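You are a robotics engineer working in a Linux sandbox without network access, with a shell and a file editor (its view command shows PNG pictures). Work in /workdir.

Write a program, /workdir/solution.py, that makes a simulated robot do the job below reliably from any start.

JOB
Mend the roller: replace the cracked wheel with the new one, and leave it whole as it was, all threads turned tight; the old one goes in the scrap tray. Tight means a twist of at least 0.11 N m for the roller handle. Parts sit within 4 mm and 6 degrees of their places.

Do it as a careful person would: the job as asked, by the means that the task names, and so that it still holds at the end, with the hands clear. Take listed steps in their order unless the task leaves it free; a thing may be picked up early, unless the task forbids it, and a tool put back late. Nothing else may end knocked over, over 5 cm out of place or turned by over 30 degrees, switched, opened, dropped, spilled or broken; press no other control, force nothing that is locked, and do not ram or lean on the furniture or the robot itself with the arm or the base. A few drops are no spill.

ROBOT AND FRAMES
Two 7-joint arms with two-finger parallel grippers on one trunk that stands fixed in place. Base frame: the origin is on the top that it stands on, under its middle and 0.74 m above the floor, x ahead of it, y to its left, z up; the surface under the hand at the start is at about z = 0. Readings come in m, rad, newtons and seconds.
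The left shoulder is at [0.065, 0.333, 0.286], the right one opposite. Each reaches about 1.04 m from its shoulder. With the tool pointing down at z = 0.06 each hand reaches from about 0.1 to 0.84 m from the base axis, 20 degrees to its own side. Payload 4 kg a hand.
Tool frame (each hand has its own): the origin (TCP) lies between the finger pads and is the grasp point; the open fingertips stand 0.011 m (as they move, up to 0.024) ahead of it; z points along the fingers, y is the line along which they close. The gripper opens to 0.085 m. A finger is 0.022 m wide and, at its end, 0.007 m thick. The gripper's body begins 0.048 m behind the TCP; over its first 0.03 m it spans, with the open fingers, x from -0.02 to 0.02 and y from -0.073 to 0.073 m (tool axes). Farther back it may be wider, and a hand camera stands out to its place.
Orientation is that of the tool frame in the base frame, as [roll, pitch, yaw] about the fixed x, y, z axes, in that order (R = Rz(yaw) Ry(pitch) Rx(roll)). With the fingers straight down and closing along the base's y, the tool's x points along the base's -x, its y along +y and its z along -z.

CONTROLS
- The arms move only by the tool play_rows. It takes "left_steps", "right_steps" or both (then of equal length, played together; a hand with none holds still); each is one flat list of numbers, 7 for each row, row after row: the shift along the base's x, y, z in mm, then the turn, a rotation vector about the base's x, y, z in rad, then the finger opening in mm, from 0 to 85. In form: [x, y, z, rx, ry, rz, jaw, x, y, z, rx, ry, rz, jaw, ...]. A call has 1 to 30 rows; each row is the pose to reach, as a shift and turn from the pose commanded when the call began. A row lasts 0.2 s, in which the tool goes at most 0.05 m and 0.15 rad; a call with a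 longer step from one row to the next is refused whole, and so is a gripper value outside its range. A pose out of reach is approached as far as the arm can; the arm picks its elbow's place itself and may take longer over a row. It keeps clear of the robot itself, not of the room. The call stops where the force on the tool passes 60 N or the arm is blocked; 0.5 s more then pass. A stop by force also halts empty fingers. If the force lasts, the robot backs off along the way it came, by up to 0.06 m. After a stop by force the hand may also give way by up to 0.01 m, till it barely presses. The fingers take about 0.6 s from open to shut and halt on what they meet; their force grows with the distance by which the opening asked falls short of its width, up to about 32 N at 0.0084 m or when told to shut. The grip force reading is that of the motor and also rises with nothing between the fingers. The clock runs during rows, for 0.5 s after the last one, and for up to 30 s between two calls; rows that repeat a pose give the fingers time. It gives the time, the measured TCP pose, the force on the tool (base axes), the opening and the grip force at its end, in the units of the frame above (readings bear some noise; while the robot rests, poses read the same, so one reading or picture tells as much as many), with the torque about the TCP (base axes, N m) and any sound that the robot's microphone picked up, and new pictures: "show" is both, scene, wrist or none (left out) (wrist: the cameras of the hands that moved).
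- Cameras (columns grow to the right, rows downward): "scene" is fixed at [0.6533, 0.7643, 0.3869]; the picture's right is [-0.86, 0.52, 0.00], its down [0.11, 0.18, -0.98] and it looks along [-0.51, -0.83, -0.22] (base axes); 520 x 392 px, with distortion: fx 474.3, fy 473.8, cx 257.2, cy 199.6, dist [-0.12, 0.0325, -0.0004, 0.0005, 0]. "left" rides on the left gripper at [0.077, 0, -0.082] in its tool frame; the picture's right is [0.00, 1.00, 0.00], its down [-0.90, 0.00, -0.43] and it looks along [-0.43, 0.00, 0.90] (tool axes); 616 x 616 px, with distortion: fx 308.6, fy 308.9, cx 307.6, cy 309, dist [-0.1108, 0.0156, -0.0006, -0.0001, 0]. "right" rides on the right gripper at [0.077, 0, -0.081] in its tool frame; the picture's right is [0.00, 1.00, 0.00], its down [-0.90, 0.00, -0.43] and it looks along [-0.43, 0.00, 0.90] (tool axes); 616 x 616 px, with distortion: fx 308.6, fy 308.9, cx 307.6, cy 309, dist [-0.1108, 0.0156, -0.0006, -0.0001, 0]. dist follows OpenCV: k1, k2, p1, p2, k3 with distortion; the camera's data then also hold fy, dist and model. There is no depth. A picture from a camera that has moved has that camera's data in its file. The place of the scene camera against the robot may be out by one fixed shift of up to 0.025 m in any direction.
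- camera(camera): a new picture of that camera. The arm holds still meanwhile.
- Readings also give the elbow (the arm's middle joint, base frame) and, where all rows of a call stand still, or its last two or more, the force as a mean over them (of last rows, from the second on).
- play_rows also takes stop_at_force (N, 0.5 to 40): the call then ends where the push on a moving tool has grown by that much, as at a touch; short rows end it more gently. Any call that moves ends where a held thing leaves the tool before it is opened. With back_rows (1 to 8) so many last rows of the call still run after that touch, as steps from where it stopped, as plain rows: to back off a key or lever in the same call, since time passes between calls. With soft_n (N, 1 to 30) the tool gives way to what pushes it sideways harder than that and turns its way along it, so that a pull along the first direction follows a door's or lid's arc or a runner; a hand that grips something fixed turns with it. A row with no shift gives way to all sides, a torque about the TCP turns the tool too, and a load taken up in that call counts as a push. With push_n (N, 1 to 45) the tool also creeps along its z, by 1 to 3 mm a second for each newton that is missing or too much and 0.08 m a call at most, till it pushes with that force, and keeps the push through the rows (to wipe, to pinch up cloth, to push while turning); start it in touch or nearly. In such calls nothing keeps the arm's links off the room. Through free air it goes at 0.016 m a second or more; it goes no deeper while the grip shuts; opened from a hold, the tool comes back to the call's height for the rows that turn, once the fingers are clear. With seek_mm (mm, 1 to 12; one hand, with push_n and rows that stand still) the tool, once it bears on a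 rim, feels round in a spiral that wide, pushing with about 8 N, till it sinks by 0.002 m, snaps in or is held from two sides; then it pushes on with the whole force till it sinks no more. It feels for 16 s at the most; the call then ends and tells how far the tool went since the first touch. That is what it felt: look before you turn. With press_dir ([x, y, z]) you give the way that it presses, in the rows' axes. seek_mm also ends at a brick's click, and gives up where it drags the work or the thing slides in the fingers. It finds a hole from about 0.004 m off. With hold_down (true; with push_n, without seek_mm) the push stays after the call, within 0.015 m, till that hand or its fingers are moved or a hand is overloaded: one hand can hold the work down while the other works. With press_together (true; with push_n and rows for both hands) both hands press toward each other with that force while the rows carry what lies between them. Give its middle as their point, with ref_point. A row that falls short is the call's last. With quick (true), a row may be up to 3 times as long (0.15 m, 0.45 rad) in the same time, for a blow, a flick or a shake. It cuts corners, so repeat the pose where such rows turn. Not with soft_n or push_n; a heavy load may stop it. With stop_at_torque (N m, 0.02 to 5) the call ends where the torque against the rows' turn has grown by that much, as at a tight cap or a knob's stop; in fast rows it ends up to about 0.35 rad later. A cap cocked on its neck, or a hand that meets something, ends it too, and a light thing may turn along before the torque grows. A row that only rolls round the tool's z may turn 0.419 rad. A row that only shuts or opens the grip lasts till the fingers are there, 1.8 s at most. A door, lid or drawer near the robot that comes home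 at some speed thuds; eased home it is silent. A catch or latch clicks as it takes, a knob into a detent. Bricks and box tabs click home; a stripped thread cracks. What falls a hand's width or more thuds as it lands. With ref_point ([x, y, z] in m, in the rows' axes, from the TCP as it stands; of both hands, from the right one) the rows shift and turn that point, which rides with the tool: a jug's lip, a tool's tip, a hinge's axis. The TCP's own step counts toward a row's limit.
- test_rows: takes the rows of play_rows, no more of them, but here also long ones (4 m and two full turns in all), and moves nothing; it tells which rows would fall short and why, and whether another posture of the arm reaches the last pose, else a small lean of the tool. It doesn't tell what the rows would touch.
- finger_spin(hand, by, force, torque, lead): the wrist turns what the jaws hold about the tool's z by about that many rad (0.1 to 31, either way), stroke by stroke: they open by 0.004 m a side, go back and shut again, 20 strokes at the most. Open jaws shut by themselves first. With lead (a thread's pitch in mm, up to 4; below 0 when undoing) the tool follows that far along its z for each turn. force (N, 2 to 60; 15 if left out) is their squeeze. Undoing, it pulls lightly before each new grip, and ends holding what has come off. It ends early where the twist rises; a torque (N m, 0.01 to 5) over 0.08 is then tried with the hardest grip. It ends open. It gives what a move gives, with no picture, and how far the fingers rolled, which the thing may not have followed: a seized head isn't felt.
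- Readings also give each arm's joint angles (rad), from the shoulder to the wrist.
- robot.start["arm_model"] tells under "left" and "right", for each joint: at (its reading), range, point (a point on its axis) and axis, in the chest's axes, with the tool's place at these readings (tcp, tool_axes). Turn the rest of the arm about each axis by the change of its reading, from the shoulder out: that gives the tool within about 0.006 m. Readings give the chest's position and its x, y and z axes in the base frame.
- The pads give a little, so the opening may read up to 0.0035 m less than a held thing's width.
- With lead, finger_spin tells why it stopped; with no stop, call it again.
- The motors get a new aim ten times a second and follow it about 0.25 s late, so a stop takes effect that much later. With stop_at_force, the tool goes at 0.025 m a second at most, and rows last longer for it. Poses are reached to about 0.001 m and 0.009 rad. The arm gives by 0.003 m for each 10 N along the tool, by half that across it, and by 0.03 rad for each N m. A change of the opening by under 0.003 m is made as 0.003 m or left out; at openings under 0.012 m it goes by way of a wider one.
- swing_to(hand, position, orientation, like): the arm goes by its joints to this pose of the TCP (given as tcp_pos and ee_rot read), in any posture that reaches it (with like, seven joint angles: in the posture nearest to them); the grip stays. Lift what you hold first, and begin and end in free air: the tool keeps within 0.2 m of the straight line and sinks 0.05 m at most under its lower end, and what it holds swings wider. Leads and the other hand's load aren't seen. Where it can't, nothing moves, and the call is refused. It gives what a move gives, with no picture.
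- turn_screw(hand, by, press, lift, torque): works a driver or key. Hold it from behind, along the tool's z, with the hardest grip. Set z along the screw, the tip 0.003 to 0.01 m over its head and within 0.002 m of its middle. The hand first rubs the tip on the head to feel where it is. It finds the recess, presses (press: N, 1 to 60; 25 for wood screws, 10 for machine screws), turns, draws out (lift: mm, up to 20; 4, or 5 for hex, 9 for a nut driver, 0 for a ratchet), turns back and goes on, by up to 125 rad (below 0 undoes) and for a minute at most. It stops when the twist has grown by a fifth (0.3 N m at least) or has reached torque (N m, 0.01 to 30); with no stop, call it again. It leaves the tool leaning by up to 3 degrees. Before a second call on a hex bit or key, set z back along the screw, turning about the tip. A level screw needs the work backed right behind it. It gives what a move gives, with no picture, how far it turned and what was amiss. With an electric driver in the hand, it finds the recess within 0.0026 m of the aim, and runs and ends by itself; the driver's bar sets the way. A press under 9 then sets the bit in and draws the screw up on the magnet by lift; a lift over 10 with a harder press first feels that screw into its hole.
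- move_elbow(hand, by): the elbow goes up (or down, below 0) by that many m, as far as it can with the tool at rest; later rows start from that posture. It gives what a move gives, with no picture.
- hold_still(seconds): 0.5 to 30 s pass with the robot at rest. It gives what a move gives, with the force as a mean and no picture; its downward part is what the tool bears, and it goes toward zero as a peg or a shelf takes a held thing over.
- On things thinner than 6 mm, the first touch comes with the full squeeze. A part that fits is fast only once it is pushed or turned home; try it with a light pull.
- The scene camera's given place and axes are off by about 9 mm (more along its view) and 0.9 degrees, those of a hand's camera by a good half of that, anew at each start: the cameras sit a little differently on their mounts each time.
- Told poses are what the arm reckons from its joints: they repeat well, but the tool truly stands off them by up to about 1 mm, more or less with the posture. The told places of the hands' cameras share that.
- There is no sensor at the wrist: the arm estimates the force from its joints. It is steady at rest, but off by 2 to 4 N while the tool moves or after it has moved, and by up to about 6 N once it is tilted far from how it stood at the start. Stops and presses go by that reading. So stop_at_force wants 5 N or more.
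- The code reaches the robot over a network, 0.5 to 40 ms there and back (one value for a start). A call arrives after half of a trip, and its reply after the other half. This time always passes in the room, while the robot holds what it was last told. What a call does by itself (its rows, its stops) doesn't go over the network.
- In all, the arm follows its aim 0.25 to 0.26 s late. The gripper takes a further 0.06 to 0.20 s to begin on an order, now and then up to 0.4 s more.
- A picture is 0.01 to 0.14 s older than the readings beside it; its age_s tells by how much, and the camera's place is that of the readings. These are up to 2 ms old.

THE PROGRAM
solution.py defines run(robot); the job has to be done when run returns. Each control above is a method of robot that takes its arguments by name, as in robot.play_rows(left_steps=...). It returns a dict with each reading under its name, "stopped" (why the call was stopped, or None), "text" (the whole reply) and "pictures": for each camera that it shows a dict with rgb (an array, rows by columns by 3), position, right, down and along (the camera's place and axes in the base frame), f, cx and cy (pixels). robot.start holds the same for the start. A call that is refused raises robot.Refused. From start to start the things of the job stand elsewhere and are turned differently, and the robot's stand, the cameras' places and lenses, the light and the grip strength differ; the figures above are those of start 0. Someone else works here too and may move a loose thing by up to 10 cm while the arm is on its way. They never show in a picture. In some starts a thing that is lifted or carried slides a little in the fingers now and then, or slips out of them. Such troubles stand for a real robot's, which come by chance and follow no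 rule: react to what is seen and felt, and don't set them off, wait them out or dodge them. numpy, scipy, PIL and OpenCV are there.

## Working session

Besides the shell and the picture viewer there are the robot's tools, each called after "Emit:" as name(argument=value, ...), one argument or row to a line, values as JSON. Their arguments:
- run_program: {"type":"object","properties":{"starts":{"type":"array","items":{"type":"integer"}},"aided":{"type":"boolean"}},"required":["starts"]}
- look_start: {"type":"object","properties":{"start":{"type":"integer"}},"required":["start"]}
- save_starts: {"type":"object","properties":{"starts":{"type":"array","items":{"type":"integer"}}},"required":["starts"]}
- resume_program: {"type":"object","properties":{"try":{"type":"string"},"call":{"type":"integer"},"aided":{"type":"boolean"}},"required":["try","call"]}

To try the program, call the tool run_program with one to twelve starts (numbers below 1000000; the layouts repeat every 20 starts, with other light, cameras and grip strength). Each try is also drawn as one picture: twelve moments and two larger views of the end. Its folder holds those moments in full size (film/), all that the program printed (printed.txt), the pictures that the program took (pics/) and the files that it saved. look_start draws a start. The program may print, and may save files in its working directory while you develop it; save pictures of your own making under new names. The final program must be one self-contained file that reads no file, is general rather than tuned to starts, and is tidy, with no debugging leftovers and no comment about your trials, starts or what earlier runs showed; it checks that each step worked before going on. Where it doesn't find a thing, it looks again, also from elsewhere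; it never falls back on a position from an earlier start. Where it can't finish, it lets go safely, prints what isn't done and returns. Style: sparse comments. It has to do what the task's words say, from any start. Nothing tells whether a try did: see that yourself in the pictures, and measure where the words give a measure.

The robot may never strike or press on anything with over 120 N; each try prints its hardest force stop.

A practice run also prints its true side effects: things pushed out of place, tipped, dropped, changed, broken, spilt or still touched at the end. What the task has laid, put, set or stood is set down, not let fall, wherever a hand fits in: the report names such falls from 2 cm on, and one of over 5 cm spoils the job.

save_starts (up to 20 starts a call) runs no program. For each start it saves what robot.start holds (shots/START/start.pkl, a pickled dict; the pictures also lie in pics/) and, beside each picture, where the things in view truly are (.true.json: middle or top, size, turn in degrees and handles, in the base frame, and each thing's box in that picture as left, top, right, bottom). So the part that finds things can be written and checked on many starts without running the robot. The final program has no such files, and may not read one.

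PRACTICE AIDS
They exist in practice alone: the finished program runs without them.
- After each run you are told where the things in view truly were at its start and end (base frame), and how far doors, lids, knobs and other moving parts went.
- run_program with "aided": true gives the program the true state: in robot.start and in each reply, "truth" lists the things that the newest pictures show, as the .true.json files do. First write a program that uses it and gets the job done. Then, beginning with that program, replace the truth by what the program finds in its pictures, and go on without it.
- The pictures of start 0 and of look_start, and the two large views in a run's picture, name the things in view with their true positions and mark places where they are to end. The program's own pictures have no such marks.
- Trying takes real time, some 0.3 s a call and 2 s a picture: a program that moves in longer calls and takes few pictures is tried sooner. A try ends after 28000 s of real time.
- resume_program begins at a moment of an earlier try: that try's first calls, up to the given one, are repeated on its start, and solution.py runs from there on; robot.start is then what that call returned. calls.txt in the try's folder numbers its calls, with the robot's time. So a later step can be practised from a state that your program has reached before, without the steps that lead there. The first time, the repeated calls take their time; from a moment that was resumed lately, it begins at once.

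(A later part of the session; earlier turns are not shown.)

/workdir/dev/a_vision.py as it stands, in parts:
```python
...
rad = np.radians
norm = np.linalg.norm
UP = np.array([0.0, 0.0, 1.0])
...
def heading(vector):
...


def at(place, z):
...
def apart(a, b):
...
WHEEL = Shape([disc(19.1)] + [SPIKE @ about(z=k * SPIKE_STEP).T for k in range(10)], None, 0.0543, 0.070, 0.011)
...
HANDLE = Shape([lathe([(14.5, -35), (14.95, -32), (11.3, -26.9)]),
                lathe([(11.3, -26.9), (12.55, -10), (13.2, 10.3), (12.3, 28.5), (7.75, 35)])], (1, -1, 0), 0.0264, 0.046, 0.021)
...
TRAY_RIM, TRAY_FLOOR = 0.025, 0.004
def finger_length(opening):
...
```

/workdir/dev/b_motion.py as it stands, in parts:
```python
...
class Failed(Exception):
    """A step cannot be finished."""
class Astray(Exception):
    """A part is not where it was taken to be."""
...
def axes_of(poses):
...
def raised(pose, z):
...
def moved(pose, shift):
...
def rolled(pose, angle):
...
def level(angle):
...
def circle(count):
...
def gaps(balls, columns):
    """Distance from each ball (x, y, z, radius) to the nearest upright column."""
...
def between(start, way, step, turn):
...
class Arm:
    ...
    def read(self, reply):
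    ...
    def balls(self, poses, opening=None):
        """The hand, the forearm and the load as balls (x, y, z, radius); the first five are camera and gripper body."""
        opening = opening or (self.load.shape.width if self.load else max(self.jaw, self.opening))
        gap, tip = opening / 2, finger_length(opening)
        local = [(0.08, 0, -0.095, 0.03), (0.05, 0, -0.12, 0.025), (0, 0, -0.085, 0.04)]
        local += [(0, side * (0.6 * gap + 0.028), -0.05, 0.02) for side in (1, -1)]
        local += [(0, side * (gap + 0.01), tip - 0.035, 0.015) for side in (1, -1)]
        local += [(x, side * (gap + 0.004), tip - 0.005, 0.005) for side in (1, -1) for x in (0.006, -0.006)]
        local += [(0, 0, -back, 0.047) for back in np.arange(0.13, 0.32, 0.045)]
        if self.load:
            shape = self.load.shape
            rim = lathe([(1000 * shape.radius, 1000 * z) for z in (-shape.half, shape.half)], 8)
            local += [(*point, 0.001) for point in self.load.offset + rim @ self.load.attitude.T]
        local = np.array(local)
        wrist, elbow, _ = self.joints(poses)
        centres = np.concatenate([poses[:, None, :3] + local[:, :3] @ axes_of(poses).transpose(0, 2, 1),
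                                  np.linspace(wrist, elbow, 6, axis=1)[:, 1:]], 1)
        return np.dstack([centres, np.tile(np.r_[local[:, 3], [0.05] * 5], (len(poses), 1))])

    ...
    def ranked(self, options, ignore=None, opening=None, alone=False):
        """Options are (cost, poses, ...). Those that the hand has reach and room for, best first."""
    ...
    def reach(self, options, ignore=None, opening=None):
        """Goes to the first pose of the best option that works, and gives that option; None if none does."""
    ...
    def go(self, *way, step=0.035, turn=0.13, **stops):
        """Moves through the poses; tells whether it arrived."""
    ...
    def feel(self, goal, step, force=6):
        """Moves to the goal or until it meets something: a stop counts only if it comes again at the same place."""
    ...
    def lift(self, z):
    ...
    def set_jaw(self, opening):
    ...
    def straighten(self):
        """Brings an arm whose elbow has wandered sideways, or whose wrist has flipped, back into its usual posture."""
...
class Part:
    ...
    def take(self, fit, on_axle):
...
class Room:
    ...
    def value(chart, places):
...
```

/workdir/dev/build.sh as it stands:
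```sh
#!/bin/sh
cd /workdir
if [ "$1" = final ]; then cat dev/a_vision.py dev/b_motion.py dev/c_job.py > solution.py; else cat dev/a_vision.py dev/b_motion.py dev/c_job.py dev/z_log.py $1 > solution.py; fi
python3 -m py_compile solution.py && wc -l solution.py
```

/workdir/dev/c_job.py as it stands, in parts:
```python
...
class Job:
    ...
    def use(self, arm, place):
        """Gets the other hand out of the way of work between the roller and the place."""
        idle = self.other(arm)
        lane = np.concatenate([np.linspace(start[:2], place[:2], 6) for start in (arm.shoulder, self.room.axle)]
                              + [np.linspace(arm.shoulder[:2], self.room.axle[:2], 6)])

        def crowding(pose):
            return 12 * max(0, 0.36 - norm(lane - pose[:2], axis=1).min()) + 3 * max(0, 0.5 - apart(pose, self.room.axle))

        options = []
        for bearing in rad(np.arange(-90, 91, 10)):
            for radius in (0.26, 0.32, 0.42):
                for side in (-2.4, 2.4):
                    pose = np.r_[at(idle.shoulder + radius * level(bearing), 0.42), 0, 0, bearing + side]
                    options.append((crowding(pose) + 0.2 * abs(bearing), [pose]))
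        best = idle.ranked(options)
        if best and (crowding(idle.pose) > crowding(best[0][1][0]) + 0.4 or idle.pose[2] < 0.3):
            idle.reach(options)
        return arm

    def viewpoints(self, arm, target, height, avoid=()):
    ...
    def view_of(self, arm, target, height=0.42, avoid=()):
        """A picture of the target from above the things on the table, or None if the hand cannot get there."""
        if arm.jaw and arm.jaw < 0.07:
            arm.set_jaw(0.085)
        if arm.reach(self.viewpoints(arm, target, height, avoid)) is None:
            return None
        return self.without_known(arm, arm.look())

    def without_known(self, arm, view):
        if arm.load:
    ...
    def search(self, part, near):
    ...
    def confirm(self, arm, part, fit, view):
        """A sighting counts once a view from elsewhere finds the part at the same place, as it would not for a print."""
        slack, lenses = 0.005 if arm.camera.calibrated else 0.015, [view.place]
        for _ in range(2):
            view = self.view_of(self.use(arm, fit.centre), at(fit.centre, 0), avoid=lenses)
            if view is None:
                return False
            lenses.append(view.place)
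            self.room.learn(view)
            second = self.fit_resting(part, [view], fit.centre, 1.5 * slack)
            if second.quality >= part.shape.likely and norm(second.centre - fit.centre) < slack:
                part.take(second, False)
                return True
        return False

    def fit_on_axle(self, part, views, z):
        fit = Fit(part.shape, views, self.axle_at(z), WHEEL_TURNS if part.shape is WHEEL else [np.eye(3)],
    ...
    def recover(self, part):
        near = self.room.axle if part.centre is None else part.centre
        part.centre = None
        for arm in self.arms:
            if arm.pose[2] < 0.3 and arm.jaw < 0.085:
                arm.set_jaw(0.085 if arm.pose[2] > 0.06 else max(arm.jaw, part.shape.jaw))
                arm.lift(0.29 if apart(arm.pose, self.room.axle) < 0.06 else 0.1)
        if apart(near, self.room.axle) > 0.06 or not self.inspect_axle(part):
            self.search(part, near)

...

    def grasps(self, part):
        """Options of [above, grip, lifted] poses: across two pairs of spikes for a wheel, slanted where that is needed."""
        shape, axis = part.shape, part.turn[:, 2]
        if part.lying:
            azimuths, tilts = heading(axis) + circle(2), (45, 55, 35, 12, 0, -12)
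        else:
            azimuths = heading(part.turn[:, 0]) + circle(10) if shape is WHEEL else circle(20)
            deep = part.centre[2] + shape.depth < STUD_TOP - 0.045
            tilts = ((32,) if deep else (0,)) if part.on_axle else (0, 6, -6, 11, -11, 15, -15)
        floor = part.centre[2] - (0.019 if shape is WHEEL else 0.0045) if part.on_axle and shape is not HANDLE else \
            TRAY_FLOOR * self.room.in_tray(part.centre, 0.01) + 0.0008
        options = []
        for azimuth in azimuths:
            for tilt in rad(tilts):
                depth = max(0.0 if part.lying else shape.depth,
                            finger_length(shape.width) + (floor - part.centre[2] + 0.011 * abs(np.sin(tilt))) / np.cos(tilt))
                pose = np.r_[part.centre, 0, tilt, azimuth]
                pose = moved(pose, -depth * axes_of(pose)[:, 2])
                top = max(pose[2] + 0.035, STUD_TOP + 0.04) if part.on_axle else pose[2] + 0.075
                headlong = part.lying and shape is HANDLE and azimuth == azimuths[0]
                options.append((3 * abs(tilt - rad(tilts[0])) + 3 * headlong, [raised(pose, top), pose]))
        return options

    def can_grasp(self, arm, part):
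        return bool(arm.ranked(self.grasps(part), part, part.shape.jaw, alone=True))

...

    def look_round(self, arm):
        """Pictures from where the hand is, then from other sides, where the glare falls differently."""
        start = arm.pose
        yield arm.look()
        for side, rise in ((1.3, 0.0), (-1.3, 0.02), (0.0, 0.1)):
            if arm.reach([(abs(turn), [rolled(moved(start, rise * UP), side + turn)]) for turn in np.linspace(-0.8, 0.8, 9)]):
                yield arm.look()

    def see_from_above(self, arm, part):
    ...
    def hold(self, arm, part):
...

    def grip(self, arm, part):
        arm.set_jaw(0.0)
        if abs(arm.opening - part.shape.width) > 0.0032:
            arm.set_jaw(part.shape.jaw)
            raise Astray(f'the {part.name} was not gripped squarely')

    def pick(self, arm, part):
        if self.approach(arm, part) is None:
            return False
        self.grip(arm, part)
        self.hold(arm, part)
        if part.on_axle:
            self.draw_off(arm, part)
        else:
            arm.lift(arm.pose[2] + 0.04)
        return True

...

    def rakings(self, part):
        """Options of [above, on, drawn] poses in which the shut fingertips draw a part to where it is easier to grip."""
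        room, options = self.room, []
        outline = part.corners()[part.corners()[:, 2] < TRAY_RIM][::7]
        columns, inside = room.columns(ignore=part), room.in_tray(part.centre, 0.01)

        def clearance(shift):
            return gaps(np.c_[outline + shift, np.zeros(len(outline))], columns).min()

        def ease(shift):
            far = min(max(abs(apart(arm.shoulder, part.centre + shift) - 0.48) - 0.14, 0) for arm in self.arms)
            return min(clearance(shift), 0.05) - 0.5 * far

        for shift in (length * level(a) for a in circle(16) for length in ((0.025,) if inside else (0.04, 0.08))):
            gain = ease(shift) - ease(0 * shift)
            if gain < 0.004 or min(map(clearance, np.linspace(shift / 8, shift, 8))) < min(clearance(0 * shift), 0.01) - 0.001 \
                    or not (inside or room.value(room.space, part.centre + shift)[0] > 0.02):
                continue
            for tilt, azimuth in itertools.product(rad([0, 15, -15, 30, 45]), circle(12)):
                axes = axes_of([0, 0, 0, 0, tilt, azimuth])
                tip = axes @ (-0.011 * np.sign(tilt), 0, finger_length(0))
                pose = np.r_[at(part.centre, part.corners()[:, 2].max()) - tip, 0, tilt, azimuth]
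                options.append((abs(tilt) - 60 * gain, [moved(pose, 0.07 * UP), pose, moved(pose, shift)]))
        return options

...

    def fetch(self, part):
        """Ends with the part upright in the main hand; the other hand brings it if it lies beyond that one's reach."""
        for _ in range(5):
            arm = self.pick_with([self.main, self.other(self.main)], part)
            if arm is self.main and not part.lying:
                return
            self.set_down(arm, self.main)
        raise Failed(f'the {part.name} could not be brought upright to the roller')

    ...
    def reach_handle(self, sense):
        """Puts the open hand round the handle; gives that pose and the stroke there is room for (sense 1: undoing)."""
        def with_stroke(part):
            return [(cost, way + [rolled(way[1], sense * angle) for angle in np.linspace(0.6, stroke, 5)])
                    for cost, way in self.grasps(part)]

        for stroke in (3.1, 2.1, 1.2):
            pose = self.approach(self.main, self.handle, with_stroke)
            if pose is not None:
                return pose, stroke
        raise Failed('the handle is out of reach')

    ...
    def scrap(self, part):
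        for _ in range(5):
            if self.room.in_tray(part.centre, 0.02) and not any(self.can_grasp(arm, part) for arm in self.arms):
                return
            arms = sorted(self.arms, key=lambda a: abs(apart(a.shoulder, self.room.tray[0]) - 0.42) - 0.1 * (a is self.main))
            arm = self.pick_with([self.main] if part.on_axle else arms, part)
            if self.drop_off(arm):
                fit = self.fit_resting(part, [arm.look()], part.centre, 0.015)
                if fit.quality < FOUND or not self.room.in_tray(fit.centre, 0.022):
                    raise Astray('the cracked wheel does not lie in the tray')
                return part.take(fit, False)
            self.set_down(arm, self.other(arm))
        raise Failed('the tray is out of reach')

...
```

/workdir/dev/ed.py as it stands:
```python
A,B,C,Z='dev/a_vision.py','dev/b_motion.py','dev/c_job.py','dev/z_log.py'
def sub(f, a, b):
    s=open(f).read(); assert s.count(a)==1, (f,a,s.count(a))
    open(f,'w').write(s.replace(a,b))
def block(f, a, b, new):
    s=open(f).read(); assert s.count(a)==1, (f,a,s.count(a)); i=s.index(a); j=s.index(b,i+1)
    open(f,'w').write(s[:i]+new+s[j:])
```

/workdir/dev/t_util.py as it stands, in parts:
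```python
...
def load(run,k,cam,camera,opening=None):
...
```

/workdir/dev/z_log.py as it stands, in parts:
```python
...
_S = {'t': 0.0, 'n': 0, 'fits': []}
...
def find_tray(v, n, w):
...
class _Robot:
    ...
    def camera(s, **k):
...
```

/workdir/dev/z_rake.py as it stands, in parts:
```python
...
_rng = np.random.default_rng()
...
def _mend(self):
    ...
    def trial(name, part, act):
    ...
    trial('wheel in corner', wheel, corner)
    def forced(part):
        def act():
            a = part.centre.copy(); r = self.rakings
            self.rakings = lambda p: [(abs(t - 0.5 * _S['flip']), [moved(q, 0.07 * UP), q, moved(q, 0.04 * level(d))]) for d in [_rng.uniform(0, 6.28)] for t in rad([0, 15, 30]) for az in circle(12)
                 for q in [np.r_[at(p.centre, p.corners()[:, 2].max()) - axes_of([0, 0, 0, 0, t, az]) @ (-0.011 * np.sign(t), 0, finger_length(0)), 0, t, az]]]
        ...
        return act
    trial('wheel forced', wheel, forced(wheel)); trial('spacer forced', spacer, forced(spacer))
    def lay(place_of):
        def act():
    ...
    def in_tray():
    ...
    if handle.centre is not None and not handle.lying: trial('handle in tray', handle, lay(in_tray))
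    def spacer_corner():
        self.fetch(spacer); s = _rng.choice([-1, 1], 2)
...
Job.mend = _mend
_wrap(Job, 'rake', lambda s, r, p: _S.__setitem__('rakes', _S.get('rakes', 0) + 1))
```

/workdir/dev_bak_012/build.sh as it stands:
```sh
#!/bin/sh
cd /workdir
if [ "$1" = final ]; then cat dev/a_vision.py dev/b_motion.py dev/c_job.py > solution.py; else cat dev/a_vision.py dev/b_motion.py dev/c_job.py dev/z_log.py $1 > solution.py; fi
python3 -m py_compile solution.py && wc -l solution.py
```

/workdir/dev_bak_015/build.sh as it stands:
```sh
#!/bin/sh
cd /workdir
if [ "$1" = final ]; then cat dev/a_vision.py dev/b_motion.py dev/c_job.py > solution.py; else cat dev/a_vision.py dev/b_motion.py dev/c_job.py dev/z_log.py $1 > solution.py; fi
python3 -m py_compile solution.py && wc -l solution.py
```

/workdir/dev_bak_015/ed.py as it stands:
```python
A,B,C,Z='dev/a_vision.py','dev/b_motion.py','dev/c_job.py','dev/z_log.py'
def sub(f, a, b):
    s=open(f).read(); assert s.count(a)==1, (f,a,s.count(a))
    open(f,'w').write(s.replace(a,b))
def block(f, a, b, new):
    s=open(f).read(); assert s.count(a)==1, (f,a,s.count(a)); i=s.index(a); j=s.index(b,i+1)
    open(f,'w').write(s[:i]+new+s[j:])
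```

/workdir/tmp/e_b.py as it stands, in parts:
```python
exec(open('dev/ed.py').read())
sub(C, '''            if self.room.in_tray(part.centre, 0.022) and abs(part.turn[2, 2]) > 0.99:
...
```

```bash
cd /workdir && grep " tray " runs/016_start26/log.txt | head -3; awk '$1>=251 && $1<=286' runs/016_start26/log.txt | cut -c1-200 | grep -v "fit"; awk '{print}' runs/016_start26/calls.txt | awk '$0 ~ /push_n/' | cut -c1-300 | head -3
```

```text
  36.8   tray 9 ([284.0, -28.0], 0)
 251.6 RAKE ['wheel']
 253.9   grip 0.0 [334.1, 61.3, 337.2] [0.0, 0.1, 0.2]
 257.0   reach r 180 c=0.10 [313.0, -48.4, 111.0] [-0.1, -0.3, 0.2] q=[0.6, 0.5, -0.3, 2.0, 0.2, 0.7, -1.0]
 265.0 SEARCH ['wheel', '']
 268.4   reach r 192 c=0.08 [250.3, -56.4, 320.4] [0.3, 14.7, 29.8] q=[0.6, -0.1, -0.4, 1.9, 0.1, 1.1, -0.6]
 271.7   reach r 198 c=0.40 [342.9, -57.6, 337.8] [-0.0, -0.0, 30.0] q=[0.5, 0.2, -0.3, 1.5, 0.1, 1.4, -0.3]
 272.4 RAKE ['wheel']
 273.9   grip 0.0 [342.5, -57.6, 338.1] [-0.1, 0.1, 30.0]
 278.0   reach r 180 c=0.28 [260.5, -11.9, 110.3] [-0.1, -0.1, 90.2] q=[0.7, 0.5, -0.4, 2.0, 0.3, 0.7, 0.3]
 285.6 SEARCH ['wheel', '']
```

```bash
cd /workdir && awk '{ if ($0 ~ /25[6-9]\.[0-9]|26[0-5]\.[0-9]/) print }' runs/016_start26/calls.txt | cut -c1-260 | head -12; ls runs/016_start26/pics | sed -n 1,200p | tr '\n' ' ' | cut -c1-900
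```

```text
179 257.0 s play_rows
180 260.4 s play_rows
181 263.3 s play_rows
182 265.0 s play_rows
183 265.1 s test_rows
000_left.json 000_left.png 000_right.json 000_right.png 000_scene.json 000_scene.png 007_right.json 007_right.png 011_right.json 011_right.png 016_right.json 016_right.png 022_right.json 022_right.png 027_right.json 027_right.png 031_right.json 031_right.png 036_right.json 036_right.png 042_right.json 042_right.png 047_right.json 047_right.png 113_right.json 113_right.png 117_right.json 117_right.png 120_right.json 120_right.png 124_right.json 124_right.png 137_right.json 137_right.png 150_right.json 150_right.png 159_right.json 159_right.png 173_right.json 173_right.png 182_right.json 182_right.png 201_right.json 201_right.png 206_right.json 206_right.png 217_right.json 217_right.png 221_right.json 221_right.png 232_right.json 232_right.png 236_right.json 236_right.png 241_right.json 241_right.png 253_right.json 253_right.png 270_right.json 270_right.png 274_right.json 274_right.png 278
```

```bash
cd /workdir && python3 -c "
import cv2,numpy as np,glob
fs=sorted(glob.glob('runs/016_start26/pics/*_right.png'))
sel=[f for f in fs if 165<=int(f.split('/')[-1][:3])<=225][:6]
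print(sel)
ims=[cv2.resize(cv2.imread(f),(420,420)) for f in sel]
cv2.imwrite('tmp/m.png',np.vstack([np.hstack(ims[:3]),np.hstack(ims[3:6])]))"
```

```text
['runs/016_start26/pics/173_right.png', 'runs/016_start26/pics/182_right.png', 'runs/016_start26/pics/201_right.png', 'runs/016_start26/pics/206_right.png', 'runs/016_start26/pics/217_right.png', 'runs/016_start26/pics/221_right.png']
```

View /workdir/tmp/m.png

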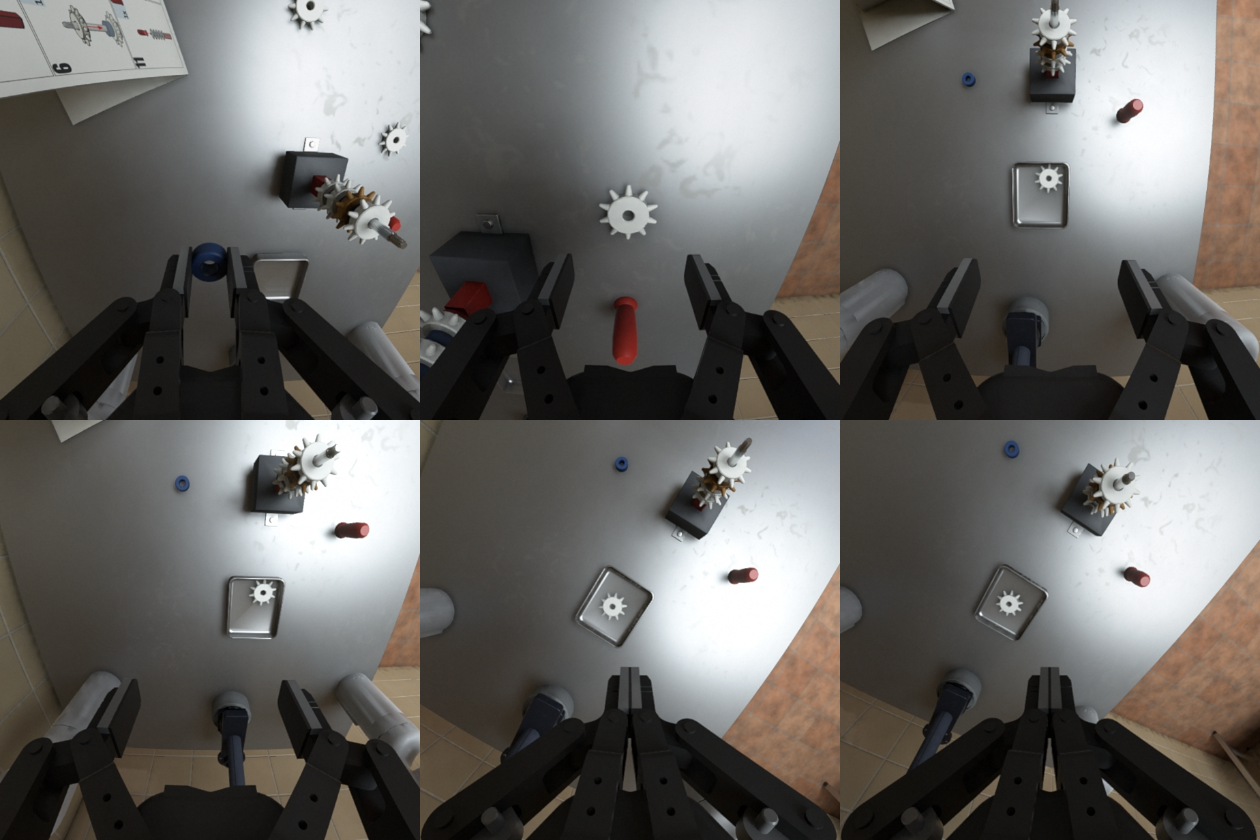

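```bash
cd /workdir && sed -n 207,214p runs/016_start26/calls.txt; grep -n "" runs/016_start26/calls.txt | sed -n 176,184p; cat > solution.py <<'EOF'
import numpy as np
def run(robot):
    def show(r):
        T = {t['name']: t for t in robot.camera(camera='scene').get('truth', []) if 'centre' in t}
        print(np.round(np.array(r['right_tcp_pos']) * 1000, 1), r['right_ft_force'], r.get('stopped'), [(t['name'][:6], t['centre']) for t in robot.camera(camera='right').get('truth', []) if 'centre' in t and t['centre'][2] < 0.02 and abs(t['centre'][0] - 0.28) < 0.1])
    show(robot.start)
    d = np.array([-np.cos(np.radians(45)), np.sin(np.radians(45))])
    rows = [[0, 0, 0, 0, 0, 0, 0]] * 6 + [[d[0] * 4.2 * k, d[1] * 4.2 * k, 0, 0, 0, 0, 0] for k in range(1, 7)]
    r = robot.play_rows(right_steps=np.ravel(rows).tolist(), push_n=6, press_dir=[0, 0, -1]); print(r['text'][:600]); show(r)
    r = robot.play_rows(right_steps=np.ravel([[0, 0, 15 * k, 0, 0, 0, 0] for k in range(1, 6)]).tolist()); show(r)
EOF
```

```text
207 298.0 s play_rows
208 298.0 s camera
209 298.5 s test_rows
210 299.8 s play_rows
211 300.7 s play_rows
212 301.7 s play_rows
213 303.6 s play_rows
214 304.9 s play_rows
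176:176 251.6 s camera
177:177 253.9 s play_rows
178:178 254.0 s test_rows
179:179 257.0 s play_rows
180:180 260.4 s play_rows
181:181 263.3 s play_rows
182:182 265.0 s play_rows
183:183 265.1 s test_rows
184:184 268.4 s play_rows
```

Emit:
resume_program(
  try="016_start26",
  call=180,
  aided=true,
)

```text
start 26: the program ran to its end; ended at 265 s after 8 calls; force stops 0; side effects: none; picture: runs/017_start26/film.png
truly, at the start (base frame, m): wheel middle [0.5, -0.052, 0.09], turned 0.0 degrees; spacer middle [0.5, -0.052, 0.102], turned 0.0 degrees; wheel middle [0.5, -0.052, 0.114], turned 0.0 degrees; spacer middle [0.5, -0.052, 0.126], turned 0.0 degrees; wheel middle [0.732, -0.018, 0.006], turned 19.0 degrees; spacer middle [0.5, -0.052, 0.149], turned 0.0 degrees; wheel middle [0.5, -0.052, 0.161], turned 0.0 degrees; spacer middle [0.5, -0.052, 0.173], turned 0.0 degrees; wheel middle [0.5, -0.052, 0.185], turned 0.0 degrees; roller handle middle [0.5, -0.052, 0.229], turned 0.0 degrees; cracked wheel middle [0.5, -0.052, 0.138], turned 0.0 degrees; scrap tray top [0.28, -0.032, 0.004], turned 0.0 degrees; dough roller axle middle [0.5, -0.052, 0.107], turned 0.0 degrees; scrap tray middle [0.28, -0.032, 0.013], turned 0.0 degrees
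truly, at the end (base frame, m): wheel middle [0.5, -0.052, 0.09], turned 0.0 degrees; spacer middle [0.5, -0.052, 0.102], turned 0.0 degrees; wheel middle [0.5, -0.052, 0.114], turned 0.0 degrees; spacer middle [0.5, -0.052, 0.126], turned 0.0 degrees; wheel middle [0.732, -0.018, 0.006], turned 19.0 degrees; spacer middle [0.5, -0.052, 0.15], turned 0.0 degrees; wheel middle [0.5, -0.052, 0.162], turned 0.0 degrees; spacer middle [0.504, 0.109, 0.006], turned 1.0 degrees; wheel middle [0.264, -0.011, 0.01], turned -22.0 degrees; roller handle middle [0.439, -0.193, 0.035], turned -177.0 degrees; cracked wheel middle [0.5, -0.052, 0.138], turned 0.0 degrees; scrap tray top [0.264, -0.014, 0.004], turned -3.0 degrees; scrap tray middle [0.264, -0.014, 0.013], turned -3.0 degrees; dough roller axle middle [0.5, -0.052, 0.107], turned 0.0 degrees
[314.2 -47.8  43.6] [1.9, 1.6, 0.1] None [('wheel', [0.286, -0.024, 0.01]), ('scrap ', [0.28, -0.032, 0.013])]
time: 263.3
left_tcp_pos: [0.3187, 0.3797, 0.4202]
left_ee_rot: [-3.14, -0.002, -2.231]
left_ft_force: [-0.7, 0.0, -0.5]
left_torque: [-0.09, -0.13, -0.05]
left_opening: 0.0853
left_gripper_force: 0.0
left_joint angles: [0.127, -0.133, 0.271, 1.614, 0.031, 1.655, 2.374]
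left_elbow: [0.0069, 0.3419, 0.7029]
right_tcp_pos: [0.2987, -0.0305, 0.0278]
right_ee_rot: [3.139, -0.005, -0.009]
right_ft_force: [3.0, -1.6, 6.1]
right_torque: [-0.07, 0.02, 0.01]
right_opening: 0.0
right_gripper_force: 16.9
right_joint angles: [0.763, 0.654, -0.19, 2.065, 0.283, 0.447, -1.178]
right_elbow: [0.2481, -0.158, 
[298.7 -30.5  27.8] [3.0, -1.6, 6.1] None [('wheel', [0.266, -0.011, 0.013]), ('scrap ', [0.265, -0.015, 0.012])]
[296.3 -30.  100. ] [0.3, -0.9, -1.3] None [('wheel', [0.264, -0.011, 0.01]), ('scrap ', [0.264, -0.014, 0.013])]
```

```bash
cd /workdir && cat > tmp/e_c.py <<'EOF'
exec(open('dev/ed.py').read())
sub(B, "        opening = opening or (self.load.shape.width if self.load else max(self.jaw, self.opening))\n",
 "        if opening is None:\n            opening = self.load.shape.width if self.load else max(self.jaw, self.opening)\n")
sub(C, '''        lane = np.concatenate([np.linspace(start[:2], place[:2], 6) for start in (arm.shoulder, self.room.axle)]
''', '''        lane = np.concatenate([np.linspace(start[:2], place[:2], 6) for start in (arm.shoulder, arm.pose, self.room.axle)]
''')
sub(C, '''        if arm.jaw and arm.jaw < 0.07:
            arm.set_jaw(0.085)
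        if arm.reach(self.viewpoints(arm, target, height, avoid)) is None:
            return None
''', '''        if arm.reach(self.viewpoints(arm, target, height, avoid)) is None:
            return None
        if not arm.load and arm.jaw < 0.07:
            arm.set_jaw(0.085)
''')
sub(C, '''                part.take(second, False)
                return True
''', '''                part.take(second, False)
                if self.room.in_tray(part.centre, -0.05):
                    self.room.tray = find_tray([view], self.room.tray[0], 0.05) or self.room.tray
                return True
''')
sub(C, '''        for arm in self.arms:
            if arm.pose[2] < 0.3 and arm.jaw < 0.085:
                arm.set_jaw(0.085 if arm.pose[2] > 0.06 else max(arm.jaw, part.shape.jaw))
                arm.lift(0.29 if apart(arm.pose, self.room.axle) < 0.06 else 0.1)
''', '''        for arm in self.arms:
            at_axle = apart(arm.pose, self.room.axle) < 0.06 and arm.pose[2] > 0.1
            if at_axle:
                arm.set_jaw(0.085)
            arm.lift(0.29 if at_axle else 0.1)
''')
sub(C, "    def grasps(self, part):", "    def grasps(self, part, jaw):")
sub(C, '''        floor = part.centre[2] - (0.019 if shape is WHEEL else 0.0045) if part.on_axle and shape is not HANDLE else \\
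            TRAY_FLOOR * self.room.in_tray(part.centre, 0.01) + 0.0008
        options = []
        for azimuth in azimuths:
            for tilt in rad(tilts):
''', '''        inside, options = self.room.in_tray(part.centre, 0.003), []
        floor = TRAY_FLOOR * inside + 0.0008
        if part.on_axle and shape is not HANDLE:
            floor = part.centre[2] - (0.019 if shape is WHEEL else 0.0045)
        for azimuth in azimuths:
            fingers = [part.centre + (jaw / 2 + 0.004) * level(azimuth + side * np.pi / 2) for side in (1, -1)]
            if any(self.room.in_tray(finger, 0.003) != inside for finger in fingers):
                continue
            for tilt in rad(tilts):
''')
block(C, "    def can_grasp(self, arm, part):", "    def look_round", '''    def jaw_for(self, arm, part):
        """An opening with which the hand has reach and room to grip the part, or None."""
        jaws = [part.shape.jaw] + [part.shape.width + 0.008] * (not part.on_axle)
        return next((jaw for jaw in jaws if arm.ranked(self.grasps(part, jaw), part, jaw, alone=True)), None)

    def approach(self, arm, part, options, jaw):
        """Brings the hand down to the part, after a fresh look from just above; gives the chosen poses, or None."""
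        self.use(arm, part.centre).straighten()
        arm.jaw, way = jaw, None
        for _ in range(4):
            chosen = arm.reach(options(part, jaw), part, jaw)
            if chosen is None:
                return None
            before, way = way, chosen[1]
            if before is not None and norm((way[1] - before[1])[:3]) < 0.006:
                break
            if not self.see_from_above(arm, part):
                raise Astray(f'the {part.name} is not where it was')
        arm.set_jaw(jaw)
        arm.go(raised(way[1], way[1][2] + 0.033))
        if not arm.feel(way[1], 0.005) and arm.pose[2] > way[1][2] + 0.003:
            raise Astray(f'the fingers met something above the {part.name}')
        return way

''')
block(C, "    def grip(self, arm, part):", "        self.grip(arm, part)\n        self.hold(arm, part)\n        if part.on_axle", '''    def grip(self, arm, part):
        jaw = arm.jaw
        arm.set_jaw(0.0)
        if not -0.0032 < arm.opening - part.shape.width < 0.0018:
            arm.set_jaw(jaw)
            raise Astray(f'the {part.name} was not gripped squarely')

    def pick(self, arm, part):
        jaw = self.jaw_for(arm, part)
        if jaw is None or self.approach(arm, part, self.grasps, jaw) is None:
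            return False
''')
block(C, "    def rakings(self, part):", "    def fetch(self, part):", '''    def rakings(self, part, jaw):
        """Options of [above, on, drawn] poses in which the shut fingertips draw a part to where it is easier to grip."""
        room, corners, options = self.room, part.corners(), []
        body = np.c_[corners, np.zeros(len(corners))][::7]
        columns, inside = room.columns(ignore=part), room.in_tray(part.centre, 0.003)

        def clearance(shift):
            return gaps(body + np.r_[shift, 0], columns).min()

        def ease(shift):
            far = min(max(abs(apart(arm.shoulder, part.centre + shift) - 0.48) - 0.14, 0) for arm in self.arms)
            return min(clearance(shift), 0.05) - 0.5 * far

        for length, angle in itertools.product((0.025,) if inside else (0.04, 0.08), circle(16)):
            shifts = np.linspace(0, length, 9)[:, None] * level(angle)
            gain, gap = ease(shifts[-1]) - ease(shifts[0]), [clearance(shift) for shift in shifts]
            on_table = inside or room.value(room.space, part.centre + shifts[-1])[0] > 0.02
            if gain < 0.004 or min(gap) < min(gap[0], 0.01) - 0.001 or not on_table:
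                continue
            for tilt, azimuth in itertools.product(rad([0, 15, -15, 30, 45]), circle(12)):
                tip = axes_of([0, 0, 0, 0, tilt, azimuth]) @ (-0.011 * np.sign(tilt), 0, finger_length(jaw))
                pose = np.r_[at(part.centre, corners[:, 2].max() + 0.001) - tip, 0, tilt, azimuth]
                stroke = shifts[-1] * (1.6 if part.lying and inside else 1)
                options.append((abs(tilt) - 60 * gain, [moved(pose, 0.07 * UP), pose, moved(pose, stroke)]))
        return options

    def rake(self, arm, part):
        """Draws a part that lies too cramped or too far to be gripped; tells whether the hand got to it."""
        way = self.approach(arm, part, self.rakings, 0.0) if arm.ranked(self.rakings(part, 0.0), part, 0.0, alone=True) else None
        if way is None:
            return False
        above, on, drawn = way
        press = {'push_n': 6, 'press_dir': [0, 0, -1]}
        arm.rows([arm.pose] * 5, **press)
        if arm.pose[2] > on[2] - 0.006:
            arm.rows(between(arm.pose, [raised(drawn, arm.pose[2])], 0.005, 0.1), **press)
        arm.lift(above[2])
        self.search(part, part.centre + drawn[:3] - on[:3])
        return True

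    def pick_with(self, arms, part):
        """The first of the arms that gets hold of the part, which is raked free if need be."""
        for rakes_left in (3, 2, 1, 0):
            for arm in arms:
                if self.pick(arm, part):
                    return arm
            if part.on_axle or not rakes_left or not any(self.rake(arm, part) for arm in arms):
                raise Failed(f'the {part.name} is out of reach')

''')
sub(C, '''        def with_stroke(part):
            return [(cost, way + [rolled(way[1], sense * angle) for angle in np.linspace(0.6, stroke, 5)])
                    for cost, way in self.grasps(part)]
''', '''        def with_stroke(part, jaw):
            return [(cost, way + [rolled(way[1], sense * angle) for angle in np.linspace(0.6, stroke, 5)])
                    for cost, way in self.grasps(part, jaw)]
''')
sub(C, '''            pose = self.approach(self.main, self.handle, with_stroke)
            if pose is not None:
                return pose, stroke
''', '''            way = self.approach(self.main, self.handle, with_stroke, HANDLE.jaw)
            if way is not None:
                return way[1], stroke
''')
sub(C, "not any(self.can_grasp(arm, part) for arm in self.arms)", "not any(self.jaw_for(arm, part) for arm in self.arms)")
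R='dev/z_rake.py'
block(R, "    def forced(part):", "    def lay(place_of):", "")
sub(R, "lambda s, r, p: _S.__setitem__('rakes', _S.get('rakes', 0) + 1))", "lambda s, r, a, p: _S.__setitem__('rakes', _S.get('rakes', 0) + r))")
sub(R, "    def spacer_corner():", '''    def by_holder():
        a = heading(self.main.shoulder - self.room.axle) + _rng.uniform(-1.5, 1.5) + np.pi * (self.room.axle[0] < 0.3) * 0.6
        return self.room.axle[:2] + 0.085 * level(a)[:2], a + np.pi / 2
    if handle.centre is not None and not handle.lying: trial('handle by holder', handle, lay(by_holder))
    def spacer_corner():''')
EOF
python3 tmp/e_c.py && grep -n "can_grasp" dev/*.py; dev/build.sh dev/z_rake.py
```

```text
1675 solution.py
```

Emit:
run_program(
  starts=[21,26,32,25],
  aided=true,
)

```text
start 21: the program ran to its end; ended at 812 s after 623 calls; force stops 0; side effects: none; picture: runs/018_start21/film.png
truly, at the start (base frame, m): wheel middle [0.198, -0.05, 0.09], turned -90.0 degrees; spacer middle [0.198, -0.05, 0.102], turned -90.0 degrees; wheel middle [0.198, -0.05, 0.114], turned -90.0 degrees; spacer middle [0.198, -0.05, 0.126], turned -90.0 degrees; wheel middle [0.181, -0.189, 0.006], turned 82.0 degrees; spacer middle [0.198, -0.05, 0.149], turned -90.0 degrees; wheel middle [0.198, -0.05, 0.161], turned -90.0 degrees; spacer middle [0.198, -0.05, 0.173], turned -90.0 degrees; wheel middle [0.198, -0.05, 0.185], turned -90.0 degrees; roller handle middle [0.198, -0.05, 0.229], turned -90.0 degrees; cracked wheel middle [0.198, -0.05, 0.138], turned -90.0 degrees; scrap tray top [0.218, 0.17, 0.004], turned -90.0 degrees; dough roller axle middle [0.198, -0.05, 0.107], turned -90.0 degrees; leaflet middle [0.561, -0.383, 0.133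], turned -74.0 degrees; scrap tray middle [0.218, 0.17, 0.013], turned -90.0 degrees
truly, at the end (base frame, m): wheel middle [0.198, -0.05, 0.09], turned -90.0 degrees; spacer middle [0.198, -0.05, 0.102], turned -90.0 degrees; wheel middle [0.198, -0.05, 0.114], turned -90.0 degrees; spacer middle [0.198, -0.05, 0.126], turned -90.0 degrees; wheel middle [0.181, -0.189, 0.006], turned 82.0 degrees; spacer middle [0.198, -0.05, 0.15], turned -90.0 degrees; wheel middle [0.198, -0.05, 0.162], turned -90.0 degrees; spacer middle [0.257, 0.215, 0.01], turned -69.0 degrees; wheel middle [0.312, -0.179, 0.006], turned -60.0 degrees; roller handle middle [0.359, -0.05, 0.035], turned -114.0 degrees; cracked wheel middle [0.198, -0.05, 0.138], turned -90.0 degrees; scrap tray top [0.218, 0.169, 0.004], turned -90.0 degrees; dough roller axle middle [0.198, -0.05, 0.107], turned -89.0 degrees; scrap tray middle [0.218, 0.169, 0.013], turned -90.0 degrees; leaflet middle [0.561, -0.383, 0.133], turned -74.0 degrees
wheel in corner ok [242.1, 196.9, 10.0] rakes 1 t 213..309
handle by tray ok [299.1, 153.4, 13.9] rakes 2 t 309..485
handle in tray ok [195.2, 162.3, 17.8] rakes 1 t 485..634
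cannot lay
handle by holder ok [359.4, -50.6, 35.0] rakes 0 t 634..676
spacer in corner FAIL the spacer is out of reach t 676..812 [256.9, 216.2, 10.0]
The roller is mended and the cracked wheel lies in the scrap tray.
END sim 812 cpu 61 pics 76

start 26: the program ran to its end; ended at 448 s after 325 calls; force stops 0; side effects: none; picture: runs/018_start26/film.png
truly, at the start (base frame, m): wheel middle [0.5, -0.052, 0.09], turned 0.0 degrees; spacer middle [0.5, -0.052, 0.102], turned 0.0 degrees; wheel middle [0.5, -0.052, 0.114], turned 0.0 degrees; spacer middle [0.5, -0.052, 0.126], turned 0.0 degrees; wheel middle [0.732, -0.018, 0.006], turned 19.0 degrees; spacer middle [0.5, -0.052, 0.149], turned 0.0 degrees; wheel middle [0.5, -0.052, 0.161], turned 0.0 degrees; spacer middle [0.5, -0.052, 0.173], turned 0.0 degrees; wheel middle [0.5, -0.052, 0.185], turned 0.0 degrees; roller handle middle [0.5, -0.052, 0.229], turned 0.0 degrees; cracked wheel middle [0.5, -0.052, 0.138], turned 0.0 degrees; scrap tray top [0.28, -0.032, 0.004], turned 0.0 degrees; dough roller axle middle [0.5, -0.052, 0.107], turned 0.0 degrees; scrap tray middle [0.28, -0.032, 0.013], turned 0.0 degrees
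truly, at the end (base frame, m): wheel middle [0.5, -0.051, 0.09], turned 0.0 degrees; spacer middle [0.5, -0.051, 0.102], turned 0.0 degrees; wheel middle [0.5, -0.051, 0.114], turned 0.0 degrees; spacer middle [0.5, -0.051, 0.126], turned 0.0 degrees; wheel middle [0.732, -0.018, 0.006], turned 19.0 degrees; spacer middle [0.5, -0.051, 0.15], turned 0.0 degrees; wheel middle [0.5, -0.051, 0.162], turned 0.0 degrees; spacer middle [0.504, 0.109, 0.006], turned 8.0 degrees; wheel middle [0.507, -0.158, 0.006], turned 8.0 degrees; roller handle middle [0.314, 0.039, 0.014], turned -98.0 degrees; cracked wheel middle [0.5, -0.051, 0.138], turned 0.0 degrees; scrap tray top [0.28, -0.033, 0.004], turned -1.0 degrees; dough roller axle middle [0.5, -0.052, 0.107], turned 0.0 degrees; scrap tray middle [0.28, -0.033, 0.013], turned -1.0 degrees; leaflet middle [0.809, 0.301, 0.133], turned 20.0 degrees
wheel in corner FAIL the wheel was not gripped squarely t 215..230 [567.5, -197.0, 5.5]
handle by tray FAIL the handle is out of reach t 230..355 [314.6, 38.0, 13.8]
spacer in corner ok [238.7, 5.3, 10.0] rakes 1 t 355..444
The roller is mended and the cracked wheel lies in the scrap tray.
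END sim 448 cpu 40 pics 39

start 32: the program ran to its end; ended at 809 s after 590 calls; force stops 0; side effects: none; picture: runs/018_start32/film.png
truly, at the start (base frame, m): wheel middle [0.2, 0.052, 0.09], turned 180.0 degrees; spacer middle [0.2, 0.052, 0.102], turned 180.0 degrees; wheel middle [0.2, 0.052, 0.114], turned 180.0 degrees; spacer middle [0.2, 0.052, 0.126], turned 180.0 degrees; wheel middle [0.246, -0.058, 0.006], turned -113.0 degrees; spacer middle [0.2, 0.052, 0.149], turned 180.0 degrees; wheel middle [0.2, 0.052, 0.161], turned 180.0 degrees; spacer middle [0.2, 0.052, 0.173], turned 180.0 degrees; wheel middle [0.2, 0.052, 0.185], turned 180.0 degrees; roller handle middle [0.2, 0.052, 0.229], turned 180.0 degrees; cracked wheel middle [0.2, 0.052, 0.138], turned 180.0 degrees; scrap tray top [0.42, 0.032, 0.004], turned 180.0 degrees; dough roller axle middle [0.2, 0.052, 0.107], turned 180.0 degrees; scrap tray middle [0.42, 0.032, 0.013], turned 180.0 degrees
truly, at the end (base frame, m): wheel middle [0.2, 0.052, 0.09], turned -179.0 degrees; spacer middle [0.2, 0.052, 0.102], turned -179.0 degrees; wheel middle [0.2, 0.052, 0.114], turned -179.0 degrees; spacer middle [0.2, 0.052, 0.126], turned -179.0 degrees; wheel middle [0.246, -0.058, 0.006], turned -113.0 degrees; spacer middle [0.2, 0.052, 0.15], turned -179.0 degrees; wheel middle [0.199, 0.052, 0.162], turned -179.0 degrees; spacer middle [0.377, -0.004, 0.01], turned -143.0 degrees; wheel middle [0.345, -0.146, 0.006], turned -156.0 degrees; roller handle middle [0.312, 0.174, 0.035], turned 15.0 degrees; cracked wheel middle [0.2, 0.052, 0.138], turned -179.0 degrees; scrap tray top [0.419, 0.032, 0.004], turned 180.0 degrees; scrap tray middle [0.419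, 0.032, 0.013], turned 180.0 degrees; dough roller axle middle [0.2, 0.052, 0.107], turned -179.0 degrees
wheel in corner ok [394.7, 53.9, 9.9] rakes 1 t 212..298
handle by tray ok [407.9, -46.5, 13.8] rakes 1 t 298..430
handle in tray ok [394.8, 2.6, 17.9] rakes 1 t 430..644
handle by holder ok [288.6, 72.7, 13.9] rakes 0 t 644..736
the spacer is not where it was; looking again
spacer in corner FAIL the spacer is out of reach t 736..803 [375.8, -3.0, 10.0]
The roller is mended and the cracked wheel lies in the scrap tray.
END sim 809 cpu 79 pics 70

start 25: the program ran to its end; ended at 623 s after 549 calls; force stops 0; side effects: none; picture: runs/018_start25/film.png
truly, at the start (base frame, m): wheel middle [0.198, 0.25, 0.09], turned -90.0 degrees; spacer middle [0.198, 0.25, 0.102], turned -90.0 degrees; wheel middle [0.198, 0.25, 0.114], turned -90.0 degrees; spacer middle [0.198, 0.25, 0.126], turned -90.0 degrees; wheel middle [0.271, 0.093, 0.006], turned -90.0 degrees; spacer middle [0.198, 0.25, 0.149], turned -90.0 degrees; wheel middle [0.198, 0.25, 0.161], turned -90.0 degrees; spacer middle [0.198, 0.25, 0.173], turned -90.0 degrees; wheel middle [0.198, 0.25, 0.185], turned -90.0 degrees; roller handle middle [0.198, 0.25, 0.229], turned -90.0 degrees; cracked wheel middle [0.198, 0.25, 0.138], turned -90.0 degrees; scrap tray top [0.218, 0.47, 0.004], turned -90.0 degrees; leaflet middle [0.506, -0.003, 0.133], turned -108.0 degrees; dough roller axle middle [0.198, 0.25, 0.107], turned -90.0 degrees; scrap tray middle [0.218, 0.47, 0.013], turned -90.0 degrees
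truly, at the end (base frame, m): wheel middle [0.198, 0.25, 0.09], turned -89.0 degrees; spacer middle [0.198, 0.25, 0.102], turned -89.0 degrees; wheel middle [0.198, 0.25, 0.114], turned -89.0 degrees; spacer middle [0.198, 0.25, 0.126], turned -89.0 degrees; wheel middle [0.271, 0.093, 0.006], turned -90.0 degrees; spacer middle [0.198, 0.25, 0.15], turned -89.0 degrees; wheel middle [0.198, 0.25, 0.162], turned -89.0 degrees; spacer middle [0.28, -0.033, 0.006], turned -97.0 degrees; wheel middle [0.168, 0.03, 0.006], turned -84.0 degrees; roller handle middle [0.36, 0.189, 0.035], turned -133.0 degrees; cracked wheel middle [0.198, 0.25, 0.138], turned -89.0 degrees; scrap tray top [0.218, 0.47, 0.004], turned -90.0 degrees; leaflet middle [0.506, -0.003, 0.133], turned -108.0 degrees; dough roller axle middle [0.198, 0.25, 0.107], turned -89.0 degrees
cannot release wheel
wheel in corner ok [168.4, 30.8, 5.6] rakes 0 t 226..265
cannot lay
handle by tray ok [359.2, 221.3, 35.0] rakes 0 t 265..314
handle in tray ok [183.6, 447.4, 17.9] rakes 1 t 314..494
handle by holder ok [294.6, 252.8, 13.9] rakes 0 t 494..584
cannot release spacer
spacer in corner ok [280.2, -33.8, 6.1] rakes 0 t 584..620
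The roller is mended and the cracked wheel lies in the scrap tray.
END sim 623 cpu 39 pics 46
```

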